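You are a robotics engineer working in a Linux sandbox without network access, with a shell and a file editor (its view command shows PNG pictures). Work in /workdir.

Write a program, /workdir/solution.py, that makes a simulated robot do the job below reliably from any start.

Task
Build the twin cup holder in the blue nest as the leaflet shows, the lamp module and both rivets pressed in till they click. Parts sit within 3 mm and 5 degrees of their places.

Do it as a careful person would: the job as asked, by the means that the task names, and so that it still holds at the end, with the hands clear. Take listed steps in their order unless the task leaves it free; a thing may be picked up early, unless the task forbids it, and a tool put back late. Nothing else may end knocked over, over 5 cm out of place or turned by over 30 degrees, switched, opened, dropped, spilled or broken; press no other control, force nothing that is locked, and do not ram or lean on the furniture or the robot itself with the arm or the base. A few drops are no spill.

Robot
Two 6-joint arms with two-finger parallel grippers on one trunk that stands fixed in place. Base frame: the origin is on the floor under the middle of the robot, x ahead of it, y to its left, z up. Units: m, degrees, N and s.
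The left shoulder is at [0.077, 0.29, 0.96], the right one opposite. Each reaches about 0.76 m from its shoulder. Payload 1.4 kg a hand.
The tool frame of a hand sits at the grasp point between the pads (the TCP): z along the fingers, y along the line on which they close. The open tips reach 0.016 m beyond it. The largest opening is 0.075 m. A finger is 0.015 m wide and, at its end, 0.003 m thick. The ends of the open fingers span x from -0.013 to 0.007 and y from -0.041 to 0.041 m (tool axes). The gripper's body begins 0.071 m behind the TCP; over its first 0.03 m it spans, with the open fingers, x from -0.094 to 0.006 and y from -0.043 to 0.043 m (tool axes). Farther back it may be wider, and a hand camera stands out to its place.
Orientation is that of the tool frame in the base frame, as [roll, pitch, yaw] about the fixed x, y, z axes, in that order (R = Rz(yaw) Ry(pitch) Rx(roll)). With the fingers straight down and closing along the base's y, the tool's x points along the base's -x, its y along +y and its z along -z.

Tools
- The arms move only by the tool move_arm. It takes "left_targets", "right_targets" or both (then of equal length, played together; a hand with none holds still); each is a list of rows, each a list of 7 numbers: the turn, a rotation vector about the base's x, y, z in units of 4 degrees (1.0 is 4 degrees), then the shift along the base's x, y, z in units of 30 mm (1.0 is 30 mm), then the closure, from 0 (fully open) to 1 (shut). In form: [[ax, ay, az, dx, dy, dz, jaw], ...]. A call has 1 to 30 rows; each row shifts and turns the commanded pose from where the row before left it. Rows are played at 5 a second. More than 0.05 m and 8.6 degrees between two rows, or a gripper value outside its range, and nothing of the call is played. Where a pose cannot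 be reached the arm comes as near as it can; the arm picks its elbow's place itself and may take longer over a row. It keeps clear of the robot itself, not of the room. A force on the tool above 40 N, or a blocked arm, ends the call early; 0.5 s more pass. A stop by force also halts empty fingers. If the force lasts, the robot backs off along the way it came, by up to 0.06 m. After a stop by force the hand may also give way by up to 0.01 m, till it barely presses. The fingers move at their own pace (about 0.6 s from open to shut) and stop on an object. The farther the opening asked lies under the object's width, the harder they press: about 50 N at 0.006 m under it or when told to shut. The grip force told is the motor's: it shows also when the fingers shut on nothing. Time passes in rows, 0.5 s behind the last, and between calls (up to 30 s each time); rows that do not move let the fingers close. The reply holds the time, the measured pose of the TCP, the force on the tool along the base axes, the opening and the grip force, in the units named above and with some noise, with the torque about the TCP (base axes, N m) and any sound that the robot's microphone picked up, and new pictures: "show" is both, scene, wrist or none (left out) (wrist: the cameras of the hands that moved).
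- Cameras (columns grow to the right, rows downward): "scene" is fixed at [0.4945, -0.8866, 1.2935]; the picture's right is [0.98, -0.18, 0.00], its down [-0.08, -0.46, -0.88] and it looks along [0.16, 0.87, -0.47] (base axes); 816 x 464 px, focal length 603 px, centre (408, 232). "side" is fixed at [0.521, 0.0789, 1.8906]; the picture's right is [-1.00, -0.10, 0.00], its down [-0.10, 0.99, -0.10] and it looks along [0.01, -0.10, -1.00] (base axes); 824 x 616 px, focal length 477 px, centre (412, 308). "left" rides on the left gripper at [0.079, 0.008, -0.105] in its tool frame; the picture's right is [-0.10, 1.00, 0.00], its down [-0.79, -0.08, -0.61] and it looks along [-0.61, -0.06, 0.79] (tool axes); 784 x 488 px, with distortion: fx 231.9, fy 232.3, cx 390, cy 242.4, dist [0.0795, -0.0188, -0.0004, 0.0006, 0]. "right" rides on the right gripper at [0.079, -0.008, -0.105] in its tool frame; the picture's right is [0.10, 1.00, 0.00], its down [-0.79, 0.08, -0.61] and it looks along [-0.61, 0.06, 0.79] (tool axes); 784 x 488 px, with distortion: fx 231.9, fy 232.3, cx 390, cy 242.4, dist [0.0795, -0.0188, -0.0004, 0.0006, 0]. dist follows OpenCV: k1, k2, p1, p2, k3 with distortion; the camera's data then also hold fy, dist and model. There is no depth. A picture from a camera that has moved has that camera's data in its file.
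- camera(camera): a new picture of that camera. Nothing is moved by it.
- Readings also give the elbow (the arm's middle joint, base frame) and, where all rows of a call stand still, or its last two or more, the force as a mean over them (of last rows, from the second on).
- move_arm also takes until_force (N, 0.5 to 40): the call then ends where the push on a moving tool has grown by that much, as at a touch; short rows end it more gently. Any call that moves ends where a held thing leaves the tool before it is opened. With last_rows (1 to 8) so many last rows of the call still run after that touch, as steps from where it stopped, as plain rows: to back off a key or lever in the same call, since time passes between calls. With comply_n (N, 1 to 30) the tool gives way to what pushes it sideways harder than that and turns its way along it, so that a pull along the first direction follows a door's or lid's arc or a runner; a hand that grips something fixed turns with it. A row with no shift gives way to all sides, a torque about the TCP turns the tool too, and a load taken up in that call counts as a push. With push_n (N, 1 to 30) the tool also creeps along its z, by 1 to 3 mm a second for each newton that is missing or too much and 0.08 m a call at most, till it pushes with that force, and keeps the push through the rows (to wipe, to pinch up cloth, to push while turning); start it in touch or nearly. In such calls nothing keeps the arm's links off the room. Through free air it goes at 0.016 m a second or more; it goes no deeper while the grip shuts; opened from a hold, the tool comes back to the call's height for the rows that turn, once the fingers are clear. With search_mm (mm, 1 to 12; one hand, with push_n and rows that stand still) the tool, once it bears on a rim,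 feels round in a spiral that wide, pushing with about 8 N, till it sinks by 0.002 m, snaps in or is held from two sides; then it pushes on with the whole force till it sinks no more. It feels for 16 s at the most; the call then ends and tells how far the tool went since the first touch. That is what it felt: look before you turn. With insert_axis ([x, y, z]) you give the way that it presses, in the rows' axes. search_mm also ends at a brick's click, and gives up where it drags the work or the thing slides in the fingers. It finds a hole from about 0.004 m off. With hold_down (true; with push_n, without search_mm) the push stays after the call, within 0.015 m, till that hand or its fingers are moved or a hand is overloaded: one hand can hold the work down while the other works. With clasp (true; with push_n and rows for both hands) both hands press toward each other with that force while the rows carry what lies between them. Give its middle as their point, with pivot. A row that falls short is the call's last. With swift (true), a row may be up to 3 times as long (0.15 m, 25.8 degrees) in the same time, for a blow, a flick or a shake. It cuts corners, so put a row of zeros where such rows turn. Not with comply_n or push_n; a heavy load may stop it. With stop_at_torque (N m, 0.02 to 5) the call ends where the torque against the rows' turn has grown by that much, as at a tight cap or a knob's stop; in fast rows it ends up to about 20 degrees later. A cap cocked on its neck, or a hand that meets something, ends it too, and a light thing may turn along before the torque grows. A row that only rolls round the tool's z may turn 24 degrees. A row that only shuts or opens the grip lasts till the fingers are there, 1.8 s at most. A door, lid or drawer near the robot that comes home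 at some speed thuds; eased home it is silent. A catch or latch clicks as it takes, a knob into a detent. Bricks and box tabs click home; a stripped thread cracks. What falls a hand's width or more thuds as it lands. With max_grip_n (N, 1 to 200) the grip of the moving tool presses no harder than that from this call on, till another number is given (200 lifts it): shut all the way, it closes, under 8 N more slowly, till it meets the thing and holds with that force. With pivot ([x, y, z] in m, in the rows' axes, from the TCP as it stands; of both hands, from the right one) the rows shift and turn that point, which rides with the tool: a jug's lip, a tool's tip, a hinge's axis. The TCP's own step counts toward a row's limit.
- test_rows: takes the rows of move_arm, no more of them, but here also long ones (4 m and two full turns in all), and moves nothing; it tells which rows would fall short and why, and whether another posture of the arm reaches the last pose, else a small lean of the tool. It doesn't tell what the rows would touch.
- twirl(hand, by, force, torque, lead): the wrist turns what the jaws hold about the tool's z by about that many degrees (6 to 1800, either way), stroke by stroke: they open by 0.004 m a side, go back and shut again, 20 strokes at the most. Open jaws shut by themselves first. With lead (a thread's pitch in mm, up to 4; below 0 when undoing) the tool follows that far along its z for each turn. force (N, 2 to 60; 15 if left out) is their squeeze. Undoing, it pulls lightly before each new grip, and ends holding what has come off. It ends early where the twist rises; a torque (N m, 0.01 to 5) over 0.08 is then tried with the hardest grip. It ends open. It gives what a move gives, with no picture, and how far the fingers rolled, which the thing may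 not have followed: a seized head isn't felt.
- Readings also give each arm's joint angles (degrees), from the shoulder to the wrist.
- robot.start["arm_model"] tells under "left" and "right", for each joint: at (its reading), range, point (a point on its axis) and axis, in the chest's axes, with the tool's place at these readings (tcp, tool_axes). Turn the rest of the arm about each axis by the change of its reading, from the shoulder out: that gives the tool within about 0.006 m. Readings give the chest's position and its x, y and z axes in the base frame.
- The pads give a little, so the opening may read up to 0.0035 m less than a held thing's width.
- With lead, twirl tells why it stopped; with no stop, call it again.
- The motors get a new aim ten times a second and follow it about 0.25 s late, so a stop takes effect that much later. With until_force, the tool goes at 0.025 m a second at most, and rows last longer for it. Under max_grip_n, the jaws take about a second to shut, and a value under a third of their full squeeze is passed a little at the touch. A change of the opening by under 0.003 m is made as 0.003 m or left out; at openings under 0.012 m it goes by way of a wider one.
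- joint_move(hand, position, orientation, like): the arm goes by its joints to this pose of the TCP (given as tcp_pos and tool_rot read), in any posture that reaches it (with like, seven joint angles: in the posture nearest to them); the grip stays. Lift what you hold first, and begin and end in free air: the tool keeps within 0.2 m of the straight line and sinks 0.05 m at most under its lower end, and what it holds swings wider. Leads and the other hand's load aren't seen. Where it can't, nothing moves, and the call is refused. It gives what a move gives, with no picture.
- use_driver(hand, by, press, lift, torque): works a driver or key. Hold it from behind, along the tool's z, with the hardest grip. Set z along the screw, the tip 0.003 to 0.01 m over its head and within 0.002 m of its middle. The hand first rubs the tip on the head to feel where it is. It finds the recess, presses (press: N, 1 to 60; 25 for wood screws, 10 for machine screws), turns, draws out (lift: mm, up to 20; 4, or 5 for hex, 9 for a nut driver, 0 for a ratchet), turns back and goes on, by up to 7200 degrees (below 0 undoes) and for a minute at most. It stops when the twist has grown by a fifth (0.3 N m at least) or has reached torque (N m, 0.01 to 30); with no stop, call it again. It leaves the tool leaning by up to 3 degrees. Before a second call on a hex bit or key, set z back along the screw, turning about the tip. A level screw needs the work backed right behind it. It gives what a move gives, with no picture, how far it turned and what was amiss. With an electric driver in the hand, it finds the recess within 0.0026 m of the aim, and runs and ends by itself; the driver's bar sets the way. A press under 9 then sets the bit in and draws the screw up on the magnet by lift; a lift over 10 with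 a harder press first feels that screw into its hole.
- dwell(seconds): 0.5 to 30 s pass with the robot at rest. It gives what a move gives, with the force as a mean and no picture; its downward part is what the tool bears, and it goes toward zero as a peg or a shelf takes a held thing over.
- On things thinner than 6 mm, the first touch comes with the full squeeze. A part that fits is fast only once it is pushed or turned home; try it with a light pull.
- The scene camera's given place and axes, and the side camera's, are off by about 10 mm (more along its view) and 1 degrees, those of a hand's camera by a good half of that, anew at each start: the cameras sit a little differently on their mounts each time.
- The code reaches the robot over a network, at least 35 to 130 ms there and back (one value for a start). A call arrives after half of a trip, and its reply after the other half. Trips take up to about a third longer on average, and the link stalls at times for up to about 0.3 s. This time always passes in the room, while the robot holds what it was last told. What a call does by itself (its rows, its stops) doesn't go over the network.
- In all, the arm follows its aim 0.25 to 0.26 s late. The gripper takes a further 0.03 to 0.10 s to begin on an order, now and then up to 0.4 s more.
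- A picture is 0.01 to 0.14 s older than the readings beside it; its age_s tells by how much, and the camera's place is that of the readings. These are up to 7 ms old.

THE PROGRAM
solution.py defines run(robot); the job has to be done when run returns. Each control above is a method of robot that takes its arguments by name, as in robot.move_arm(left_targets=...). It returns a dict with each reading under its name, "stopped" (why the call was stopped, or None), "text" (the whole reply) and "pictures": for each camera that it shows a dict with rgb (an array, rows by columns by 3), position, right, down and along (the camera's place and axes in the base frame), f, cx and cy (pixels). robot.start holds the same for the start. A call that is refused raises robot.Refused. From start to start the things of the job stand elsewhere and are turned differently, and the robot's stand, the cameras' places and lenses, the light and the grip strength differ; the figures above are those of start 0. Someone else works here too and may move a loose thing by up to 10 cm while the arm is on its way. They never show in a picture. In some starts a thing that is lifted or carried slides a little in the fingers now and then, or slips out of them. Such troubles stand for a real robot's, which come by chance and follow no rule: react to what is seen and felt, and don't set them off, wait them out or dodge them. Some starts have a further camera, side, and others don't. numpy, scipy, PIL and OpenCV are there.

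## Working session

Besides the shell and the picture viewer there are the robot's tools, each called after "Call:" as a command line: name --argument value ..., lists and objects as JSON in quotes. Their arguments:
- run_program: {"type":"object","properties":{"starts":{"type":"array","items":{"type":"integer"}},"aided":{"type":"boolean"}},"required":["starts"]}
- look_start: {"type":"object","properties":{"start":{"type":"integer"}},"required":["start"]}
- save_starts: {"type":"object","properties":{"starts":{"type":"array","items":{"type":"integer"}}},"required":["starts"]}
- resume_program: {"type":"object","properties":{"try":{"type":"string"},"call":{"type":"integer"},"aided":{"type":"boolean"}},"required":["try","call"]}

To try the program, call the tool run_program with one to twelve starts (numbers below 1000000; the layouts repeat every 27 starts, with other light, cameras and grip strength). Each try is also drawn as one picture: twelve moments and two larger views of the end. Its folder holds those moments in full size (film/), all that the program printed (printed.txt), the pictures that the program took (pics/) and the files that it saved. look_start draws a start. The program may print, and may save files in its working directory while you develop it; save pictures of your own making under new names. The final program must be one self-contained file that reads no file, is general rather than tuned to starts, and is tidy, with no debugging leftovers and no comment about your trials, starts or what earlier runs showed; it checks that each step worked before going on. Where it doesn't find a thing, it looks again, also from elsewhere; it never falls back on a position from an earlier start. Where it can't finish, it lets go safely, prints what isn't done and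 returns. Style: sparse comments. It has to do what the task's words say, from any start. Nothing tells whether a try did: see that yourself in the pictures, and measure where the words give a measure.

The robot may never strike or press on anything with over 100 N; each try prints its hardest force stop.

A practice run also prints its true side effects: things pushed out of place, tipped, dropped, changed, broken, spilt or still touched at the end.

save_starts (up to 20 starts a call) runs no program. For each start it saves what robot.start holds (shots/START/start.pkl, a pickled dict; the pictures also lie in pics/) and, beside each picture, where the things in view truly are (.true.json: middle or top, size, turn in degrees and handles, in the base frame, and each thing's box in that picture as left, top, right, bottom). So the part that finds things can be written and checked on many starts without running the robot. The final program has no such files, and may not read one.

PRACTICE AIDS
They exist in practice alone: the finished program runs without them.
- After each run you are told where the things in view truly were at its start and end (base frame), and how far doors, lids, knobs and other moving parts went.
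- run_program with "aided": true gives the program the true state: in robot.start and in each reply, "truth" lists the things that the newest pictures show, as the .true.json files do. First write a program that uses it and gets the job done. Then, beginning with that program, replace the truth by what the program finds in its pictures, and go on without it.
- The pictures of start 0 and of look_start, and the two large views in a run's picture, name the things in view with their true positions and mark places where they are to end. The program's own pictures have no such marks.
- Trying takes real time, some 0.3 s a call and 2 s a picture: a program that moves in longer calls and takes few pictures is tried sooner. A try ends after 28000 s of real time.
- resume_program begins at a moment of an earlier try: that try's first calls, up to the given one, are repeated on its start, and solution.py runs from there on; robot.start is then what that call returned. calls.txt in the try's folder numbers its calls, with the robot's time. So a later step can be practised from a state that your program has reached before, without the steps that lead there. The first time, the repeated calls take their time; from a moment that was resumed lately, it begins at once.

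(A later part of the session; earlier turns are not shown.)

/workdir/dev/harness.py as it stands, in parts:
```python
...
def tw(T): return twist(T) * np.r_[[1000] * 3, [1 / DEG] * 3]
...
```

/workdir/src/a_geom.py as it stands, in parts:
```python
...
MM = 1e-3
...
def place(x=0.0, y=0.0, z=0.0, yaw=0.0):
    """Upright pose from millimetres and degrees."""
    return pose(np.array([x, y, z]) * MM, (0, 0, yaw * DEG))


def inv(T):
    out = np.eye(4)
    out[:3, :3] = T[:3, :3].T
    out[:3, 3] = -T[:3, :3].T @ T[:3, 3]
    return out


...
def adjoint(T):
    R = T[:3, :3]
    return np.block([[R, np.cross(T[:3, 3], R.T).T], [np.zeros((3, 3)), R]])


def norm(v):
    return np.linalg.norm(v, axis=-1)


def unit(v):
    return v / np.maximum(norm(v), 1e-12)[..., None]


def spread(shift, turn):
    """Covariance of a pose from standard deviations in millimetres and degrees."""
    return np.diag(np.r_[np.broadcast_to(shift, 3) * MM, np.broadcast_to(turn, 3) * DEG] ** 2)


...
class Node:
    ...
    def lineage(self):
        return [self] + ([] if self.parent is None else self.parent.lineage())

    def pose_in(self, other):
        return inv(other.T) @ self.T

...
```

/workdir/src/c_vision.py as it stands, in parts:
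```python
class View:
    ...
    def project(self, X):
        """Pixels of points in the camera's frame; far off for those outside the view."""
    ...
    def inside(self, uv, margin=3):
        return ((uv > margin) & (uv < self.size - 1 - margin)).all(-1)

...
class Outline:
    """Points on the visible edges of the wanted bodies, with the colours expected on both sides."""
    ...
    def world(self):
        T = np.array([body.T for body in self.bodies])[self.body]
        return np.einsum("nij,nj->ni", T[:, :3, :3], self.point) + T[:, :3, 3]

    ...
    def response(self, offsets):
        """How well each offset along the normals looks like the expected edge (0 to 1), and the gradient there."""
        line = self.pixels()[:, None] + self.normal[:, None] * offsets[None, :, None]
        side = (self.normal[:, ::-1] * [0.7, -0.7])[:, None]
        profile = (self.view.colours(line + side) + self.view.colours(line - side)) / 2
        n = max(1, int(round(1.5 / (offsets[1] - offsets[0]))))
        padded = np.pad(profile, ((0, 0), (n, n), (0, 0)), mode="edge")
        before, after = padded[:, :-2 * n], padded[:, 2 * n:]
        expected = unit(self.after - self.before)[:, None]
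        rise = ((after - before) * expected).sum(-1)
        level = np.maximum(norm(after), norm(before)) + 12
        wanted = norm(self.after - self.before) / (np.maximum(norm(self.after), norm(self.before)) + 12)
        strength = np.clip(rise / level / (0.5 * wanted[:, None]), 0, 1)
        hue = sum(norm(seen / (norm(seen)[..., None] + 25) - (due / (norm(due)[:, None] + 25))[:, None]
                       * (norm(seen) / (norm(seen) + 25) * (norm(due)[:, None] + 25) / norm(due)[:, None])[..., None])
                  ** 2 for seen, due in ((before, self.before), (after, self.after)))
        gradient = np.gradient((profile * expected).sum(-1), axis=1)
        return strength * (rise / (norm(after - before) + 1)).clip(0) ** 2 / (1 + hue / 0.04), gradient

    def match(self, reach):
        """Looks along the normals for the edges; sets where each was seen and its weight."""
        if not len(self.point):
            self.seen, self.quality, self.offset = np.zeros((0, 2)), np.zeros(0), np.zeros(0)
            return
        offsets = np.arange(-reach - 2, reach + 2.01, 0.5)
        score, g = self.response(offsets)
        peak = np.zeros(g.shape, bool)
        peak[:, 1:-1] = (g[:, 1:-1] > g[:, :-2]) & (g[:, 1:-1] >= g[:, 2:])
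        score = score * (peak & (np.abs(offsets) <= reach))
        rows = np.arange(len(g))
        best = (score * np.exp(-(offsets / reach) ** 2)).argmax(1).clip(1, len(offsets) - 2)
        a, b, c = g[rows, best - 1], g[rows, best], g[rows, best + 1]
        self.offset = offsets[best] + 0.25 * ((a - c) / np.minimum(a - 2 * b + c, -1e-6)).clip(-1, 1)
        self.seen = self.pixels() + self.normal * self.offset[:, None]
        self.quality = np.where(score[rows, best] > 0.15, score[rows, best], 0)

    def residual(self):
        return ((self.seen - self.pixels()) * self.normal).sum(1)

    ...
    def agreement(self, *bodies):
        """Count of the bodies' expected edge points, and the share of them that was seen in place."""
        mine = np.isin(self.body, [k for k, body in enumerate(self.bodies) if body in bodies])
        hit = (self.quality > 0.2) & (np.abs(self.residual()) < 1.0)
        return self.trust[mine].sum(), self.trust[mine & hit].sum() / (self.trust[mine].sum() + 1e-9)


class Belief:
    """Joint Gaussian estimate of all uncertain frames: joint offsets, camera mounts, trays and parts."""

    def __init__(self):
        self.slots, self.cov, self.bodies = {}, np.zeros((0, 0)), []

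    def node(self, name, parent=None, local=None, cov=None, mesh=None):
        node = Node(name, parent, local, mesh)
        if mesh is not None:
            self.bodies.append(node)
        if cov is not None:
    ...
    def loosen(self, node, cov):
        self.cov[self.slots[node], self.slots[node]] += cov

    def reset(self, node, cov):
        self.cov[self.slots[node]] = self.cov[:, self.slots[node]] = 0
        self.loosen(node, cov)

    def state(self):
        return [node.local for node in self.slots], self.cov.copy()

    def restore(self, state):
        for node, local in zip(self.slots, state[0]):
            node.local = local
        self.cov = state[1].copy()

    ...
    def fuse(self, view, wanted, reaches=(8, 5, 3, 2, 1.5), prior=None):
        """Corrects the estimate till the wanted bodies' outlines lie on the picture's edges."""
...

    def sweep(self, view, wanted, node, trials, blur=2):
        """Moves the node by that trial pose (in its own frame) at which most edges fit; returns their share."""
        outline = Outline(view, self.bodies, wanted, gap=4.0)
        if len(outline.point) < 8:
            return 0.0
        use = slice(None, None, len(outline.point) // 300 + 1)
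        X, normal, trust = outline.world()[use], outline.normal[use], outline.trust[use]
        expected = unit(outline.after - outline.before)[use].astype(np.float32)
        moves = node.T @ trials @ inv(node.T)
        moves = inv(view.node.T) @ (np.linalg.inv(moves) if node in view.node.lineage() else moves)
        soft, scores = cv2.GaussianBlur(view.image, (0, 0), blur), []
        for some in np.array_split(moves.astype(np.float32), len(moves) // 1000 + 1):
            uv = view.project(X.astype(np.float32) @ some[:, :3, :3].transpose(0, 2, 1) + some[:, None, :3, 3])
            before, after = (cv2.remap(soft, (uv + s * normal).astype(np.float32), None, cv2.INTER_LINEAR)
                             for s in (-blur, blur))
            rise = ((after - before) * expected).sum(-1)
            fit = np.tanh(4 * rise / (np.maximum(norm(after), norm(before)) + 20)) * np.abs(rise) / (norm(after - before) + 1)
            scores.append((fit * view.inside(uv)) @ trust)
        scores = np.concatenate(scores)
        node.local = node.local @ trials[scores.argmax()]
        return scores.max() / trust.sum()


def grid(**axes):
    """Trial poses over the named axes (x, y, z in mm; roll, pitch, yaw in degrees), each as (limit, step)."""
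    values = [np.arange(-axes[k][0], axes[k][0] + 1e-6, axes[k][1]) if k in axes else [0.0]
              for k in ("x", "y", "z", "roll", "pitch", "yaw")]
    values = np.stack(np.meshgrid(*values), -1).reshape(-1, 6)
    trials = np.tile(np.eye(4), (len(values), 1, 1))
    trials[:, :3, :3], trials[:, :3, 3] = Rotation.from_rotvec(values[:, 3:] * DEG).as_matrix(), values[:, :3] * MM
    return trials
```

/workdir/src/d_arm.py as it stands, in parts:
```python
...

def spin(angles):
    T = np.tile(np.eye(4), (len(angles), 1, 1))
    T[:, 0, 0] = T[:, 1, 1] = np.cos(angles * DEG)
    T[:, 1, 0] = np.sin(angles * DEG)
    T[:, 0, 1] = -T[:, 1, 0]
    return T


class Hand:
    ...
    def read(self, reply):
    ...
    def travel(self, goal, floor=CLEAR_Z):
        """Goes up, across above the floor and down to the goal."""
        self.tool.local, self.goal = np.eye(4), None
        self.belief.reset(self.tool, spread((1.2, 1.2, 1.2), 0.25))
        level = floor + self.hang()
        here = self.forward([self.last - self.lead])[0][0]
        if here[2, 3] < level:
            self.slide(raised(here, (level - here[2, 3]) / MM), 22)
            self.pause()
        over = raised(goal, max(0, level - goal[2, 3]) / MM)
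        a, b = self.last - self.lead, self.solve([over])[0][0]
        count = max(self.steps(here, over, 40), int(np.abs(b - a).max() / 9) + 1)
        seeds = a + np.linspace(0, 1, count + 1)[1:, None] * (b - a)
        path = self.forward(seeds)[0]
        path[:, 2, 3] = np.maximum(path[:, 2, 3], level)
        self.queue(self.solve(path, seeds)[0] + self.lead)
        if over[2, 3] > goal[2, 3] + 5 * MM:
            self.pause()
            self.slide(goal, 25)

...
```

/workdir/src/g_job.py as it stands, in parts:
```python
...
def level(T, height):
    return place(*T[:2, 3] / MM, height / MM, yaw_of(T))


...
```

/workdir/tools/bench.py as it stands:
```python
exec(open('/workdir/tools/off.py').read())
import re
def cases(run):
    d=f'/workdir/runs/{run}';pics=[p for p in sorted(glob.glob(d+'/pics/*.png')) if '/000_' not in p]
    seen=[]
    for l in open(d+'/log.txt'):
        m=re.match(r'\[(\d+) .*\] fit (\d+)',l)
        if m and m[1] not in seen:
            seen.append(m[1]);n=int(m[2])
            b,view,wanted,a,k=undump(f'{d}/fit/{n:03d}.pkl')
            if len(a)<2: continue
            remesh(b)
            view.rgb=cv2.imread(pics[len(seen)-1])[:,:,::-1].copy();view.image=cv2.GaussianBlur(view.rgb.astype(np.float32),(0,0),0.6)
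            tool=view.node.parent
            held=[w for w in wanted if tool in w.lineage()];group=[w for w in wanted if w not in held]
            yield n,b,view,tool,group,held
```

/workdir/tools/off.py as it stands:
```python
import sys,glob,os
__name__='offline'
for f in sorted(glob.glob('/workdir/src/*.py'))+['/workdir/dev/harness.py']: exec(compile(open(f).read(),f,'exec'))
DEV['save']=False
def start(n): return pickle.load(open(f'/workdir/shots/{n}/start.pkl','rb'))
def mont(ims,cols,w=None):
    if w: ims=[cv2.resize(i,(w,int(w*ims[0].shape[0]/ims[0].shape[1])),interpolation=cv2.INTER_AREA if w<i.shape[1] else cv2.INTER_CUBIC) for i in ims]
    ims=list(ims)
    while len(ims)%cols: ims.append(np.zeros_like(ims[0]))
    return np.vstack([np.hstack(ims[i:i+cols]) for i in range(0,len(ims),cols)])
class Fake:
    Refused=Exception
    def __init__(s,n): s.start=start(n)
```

View /workdir/v/m.png

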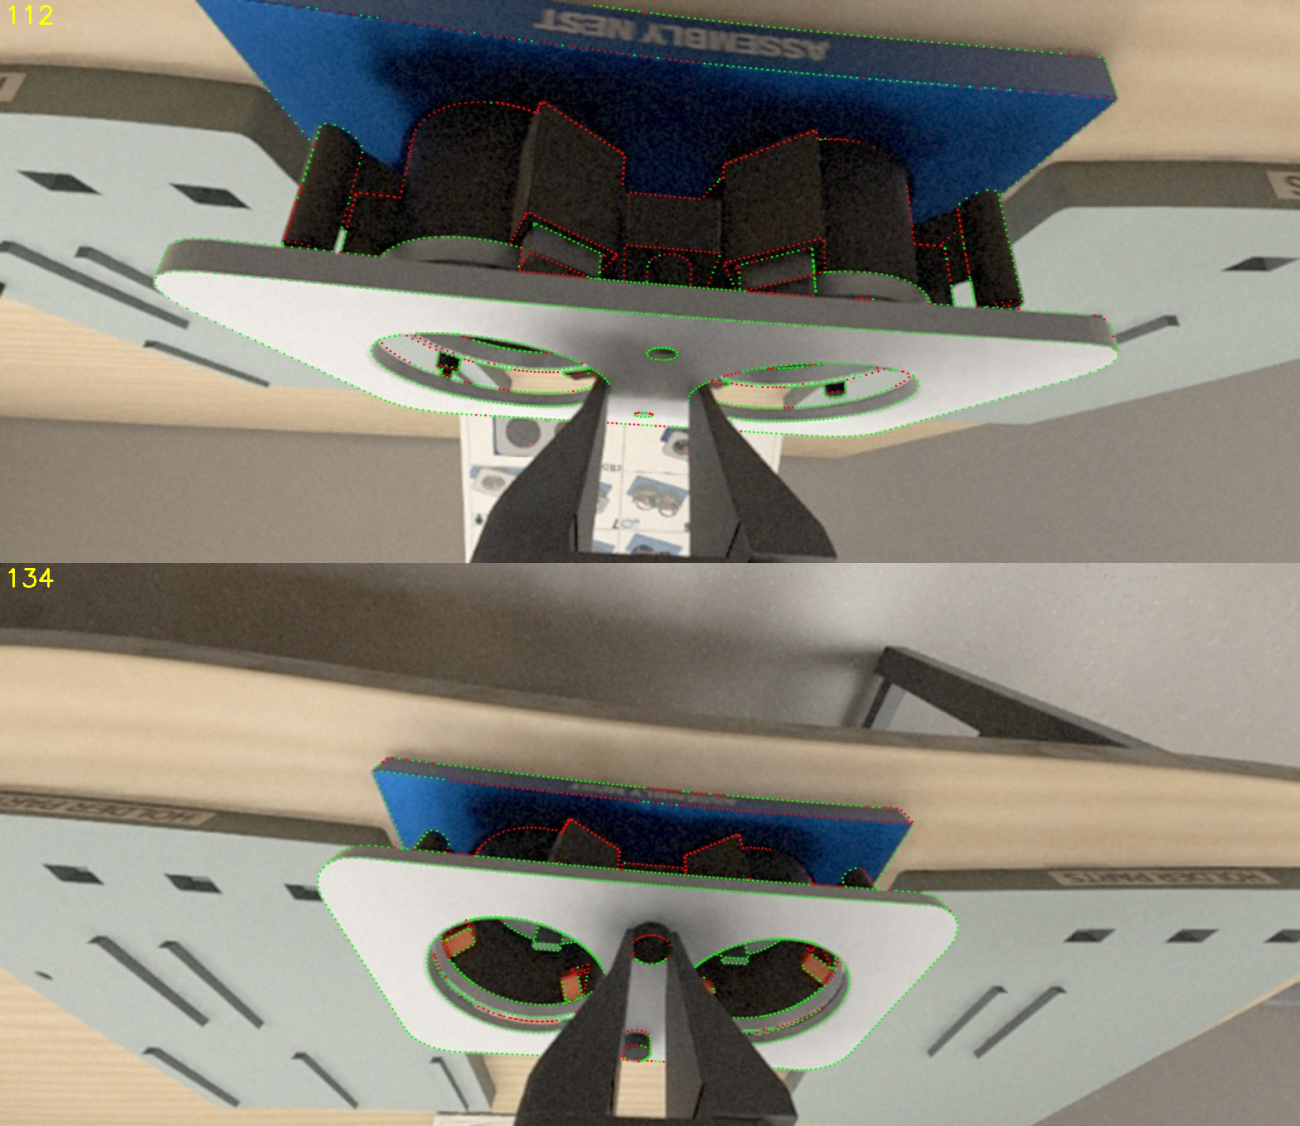

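```bash
cd /workdir; cp -r src old/src_021; python3 - <<'E'
def sub(f,a,b):
    s=open(f).read(); assert s.count(a)==1,(f,a,s.count(a)); open(f,'w').write(s.replace(a,b))
def between(f,a,b,new):
    s=open(f).read(); i=s.index(a); j=s.index(b,i) if b else len(s); open(f,'w').write(s[:i]+new+s[j:])
v='src/c_vision.py'
sub(v,'''        gradient = np.gradient((profile * expected).sum(-1), axis=1)
''','''        gradient = np.gradient((profile * expected).sum(-1), axis=1)
        self.lit = np.clip((level.max(1) - 37) / 50, 0.1, 1)
''')
sub(v,'''self.seen, self.quality, self.offset = np.zeros((0, 2)), np.zeros(0), np.zeros(0)''','''self.seen, self.quality, self.lit = np.zeros((0, 2)), np.zeros(0), np.zeros(0)''')
sub(v,'''        self.offset = offsets[best] + 0.25''','''        offset = offsets[best] + 0.25''')
sub(v,'''self.normal * self.offset[:, None]''','''self.normal * offset[:, None]''')
between(v,'''        hit = (self.quality > 0.2)''','''

class Belief''','''        hit, weight = (self.quality > 0.2) & (np.abs(self.residual()) < 1.0), self.trust * self.lit
        return weight[mine].sum(), weight[mine & hit].sum() / (weight[mine].sum() + 2)
''')
between(v,'''    def sweep(self''','''

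def grid''','''    def sweep(self, view, wanted, node, trials, blur=2, count=1):
        """The node's most promising distinct poses among trial moves in its own frame."""
        outline = Outline(view, self.bodies, wanted, gap=4.0)
        if len(outline.point) < 8:
            return []
        use = slice(None, None, len(outline.point) // 250 + 1)
        X, normal, trust = outline.world()[use].astype(np.float32), outline.normal[use], outline.trust[use]
        expected = unit(outline.after - outline.before)[use].astype(np.float32)
        moves = node.T @ trials @ inv(node.T)
        moves = inv(view.node.T) @ (np.linalg.inv(moves) if node in view.node.lineage() else moves)
        soft, scores, marks = cv2.GaussianBlur(view.image, (0, 0), blur), [], []
        for some in np.array_split(moves.astype(np.float32), len(moves) // 1000 + 1):
            uv = view.project(X @ some[:, :3, :3].transpose(0, 2, 1) + some[:, None, :3, 3])
            before, after = (cv2.remap(soft, (uv + s * normal).astype(np.float32), None, cv2.INTER_LINEAR)
                             for s in (-blur, blur))
            rise = ((after - before) * expected).sum(-1)
            fit = np.tanh(4 * rise / (np.maximum(norm(after), norm(before)) + 20)) * np.abs(rise) / (norm(after - before) + 1)
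            scores.append((fit * view.inside(uv)) @ trust)
            marks.append(uv[:, ::len(X) // 8])
        scores, marks, found = np.concatenate(scores), np.concatenate(marks), []
        for _ in range(count):
            found.append(node.local @ trials[scores.argmax()])
            scores[norm(marks - marks[scores.argmax()]).mean(1) < 4 * blur] = -np.inf
        return found

    def best_fit(self, view, wanted, node, slack, sweeps, enough=0.58, reaches=(8, 6, 4, 3, 2, 1.5)):
        """Fits from the estimate as it stands and, till enough edges agree, from swept poses of the node."""
        prior = self.state()
        outline = self.fuse(view, wanted, reaches, prior)
        best = outline.agreement(*wanted)[1], outline, self.state()
        for trials, blur, count in sweeps:
            self.restore(prior)
            for local in self.sweep(view, wanted, node, trials, blur, count) if best[0] < enough else []:
                if best[0] < enough:
                    self.restore(prior)
                    self.loosen(node, slack)
                    node.local = local
                    outline = self.fuse(view, wanted, (4 * blur, 6, 4, 3, 2, 1.5), prior)
                    best = max(best, (outline.agreement(*wanted)[1] - 0.05, outline, self.state()), key=lambda fit: fit[0])
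        self.restore(best[2])
        return best[1]
''')
a='src/d_arm.py'
sub(a,'''def spin(angles):''','''def wobble(shift, turn):
    """Covariance of a tool whose wrist is off by these millimetres and degrees."""
    lever = adjoint(place(z=-240))
    return lever @ spread(shift, turn) @ lever.T + spread(0, turn / 2)


def spin(angles):''')
sub(a,'''        self.belief.reset(self.tool, spread((1.2, 1.2, 1.2), 0.25))
''','''        laden = self.held is not None and np.ptp(self.held.mesh.V[:, 1]) > 0.2
        self.belief.reset(self.tool, wobble(1.5, 1.0 if laden else 0.45))
''')
E
cat > /tmp/b.py <<'E'
exec(open('/workdir/tools/bench.py').read())
Belief.fuse=_fuse
def rel(view,group): return group[0].pose_in(view.node)
SW=[(grid(x=(14,2),y=(14,2),z=(15,3)),2,2),(grid(x=(32,4),y=(32,4),z=(28,4)),3,3)]
for run in sys.argv[1:]:
  for n,b,view,tool,group,held in cases(run):
    prior=b.state();out=[];t=time.time();first=np.abs(tw(tool.local)).max()==0
    def rec(o): out.append((o.agreement(*group)[1],rel(view,group),time.time()-t))
    rec(b.fuse(view,group,(6,4,3,2,1.5),prior));t=time.time()
    b.restore(prior)
    if first: b.loosen(tool,wobble(1,.4))
    rec(b.best_fit(view,group,tool,wobble(5,.5),SW,reaches=(12,9,6,4,3,2,1.5) if first else (8,6,4,3,2,1.5)))
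    d=[norm((o[1]-out[0][1])[:3,3])/MM for o in out]
    if max(d)>1.5 or out[1][0]<.62: print(run[4:],n,'F'*first,group[0].name,[h.name for h in held],' '.join('%.2f/%.1f'%(o[0],x) for o,x in zip(out,d)),'%.1fs'%out[1][2],flush=True)
E
(python3 /tmp/b.py 021_start11 021_start7 021_start4 021_start6 > /tmp/o1 2>&1 &  python3 /tmp/b.py 021_start9 021_start5 > /tmp/o2 2>&1; wait); cat /tmp/o1 /tmp/o2
```

```text
Traceback (most recent call last):
  File "/tmp/b.py", line 14, in <module>
    if max(d)>1.5 or out[1][0]<.62: print(run[4:],n,'F'*first,group[0].name,[h.name for h in held],' '.join('%.2f/%.1f'%(o[0],x) for o,x in zip(out,d)),'%.1fs'%out[1][2],flush=True)
                                                    ~~~^~~~~~
TypeError: can't multiply sequence by non-int of type 'numpy.bool'
Traceback (most recent call last):
  File "/tmp/b.py", line 14, in <module>
    if max(d)>1.5 or out[1][0]<.62: print(run[4:],n,'F'*first,group[0].name,[h.name for h in held],' '.join('%.2f/%.1f'%(o[0],x) for o,x in zip(out,d)),'%.1fs'%out[1][2],flush=True)
                                                    ~~~^~~~~~
TypeError: can't multiply sequence by non-int of type 'numpy.bool'
```

```bash
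cd /workdir; sed -i "s/'F'\*first/'F'*int(first)/" /tmp/b.py; (python3 /tmp/b.py 021_start11 021_start7 021_start4 021_start6 > /tmp/o1 2>&1 &  python3 /tmp/b.py 021_start9 021_start5 > /tmp/o2 2>&1; wait); cat /tmp/o1 /tmp/o2
```

```text
start11 14 F tray [] 0.41/0.0 0.82/2.8 0.7s
start11 17 F nest ['housing'] 0.05/0.0 0.81/17.0 2.3s
start7 11 F nest [] 0.01/0.0 0.54/8.4 2.1s
start7 13  nest [] 0.51/0.0 0.52/0.0 2.3s
start7 29 F tray [] 0.09/0.0 0.85/27.1 3.9s
start4 11 F nest [] 0.16/0.0 0.59/6.3 0.6s
start4 13  nest [] 0.59/0.0 0.59/0.0 0.3s
start4 15 F tray [] 0.21/0.0 0.87/7.7 1.7s
start4 21 F nest ['housing'] 0.25/0.0 0.75/2.1 0.1s
start4 27 F tray [] 0.14/0.0 0.75/5.5 1.7s
start4 36 F tray [] 0.60/0.0 0.60/0.2 0.9s
start4 37  tray [] 0.57/0.0 0.57/0.0 5.9s
start6 11 F nest [] 0.02/0.0 0.76/19.0 0.5s
start6 15 F tray [] 0.43/0.0 0.87/3.8 1.1s
start6 27 F tray [] 0.43/0.0 0.76/3.9 0.7s
start6 117  nest ['plate'] 0.61/0.0 0.61/0.0 1.5s
start6 120 F tray [] 0.57/0.0 0.57/0.1 3.3s
start6 121  tray [] 0.60/0.0 0.60/0.0 0.5s
start6 141  nest [] 0.61/0.0 0.61/0.0 0.9s
start9 20 F nest ['housing'] 0.09/0.0 0.80/17.7 0.9s
start9 29 F nest ['mat'] 0.27/0.0 0.82/6.5 1.7s
start9 103 F tray [] 0.40/0.0 0.67/2.1 1.2s
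start9 105  tray [] 0.41/0.0 0.66/1.9 0.6s
start5 12  nest [] 0.60/0.0 0.60/0.0 0.2s
start5 14 F tray [] 0.22/0.0 0.86/6.2 1.3s
start5 20 F nest ['housing'] 0.00/0.0 0.88/12.0 0.8s
start5 134 F tray [] 0.72/0.0 0.70/2.0 0.2s
```

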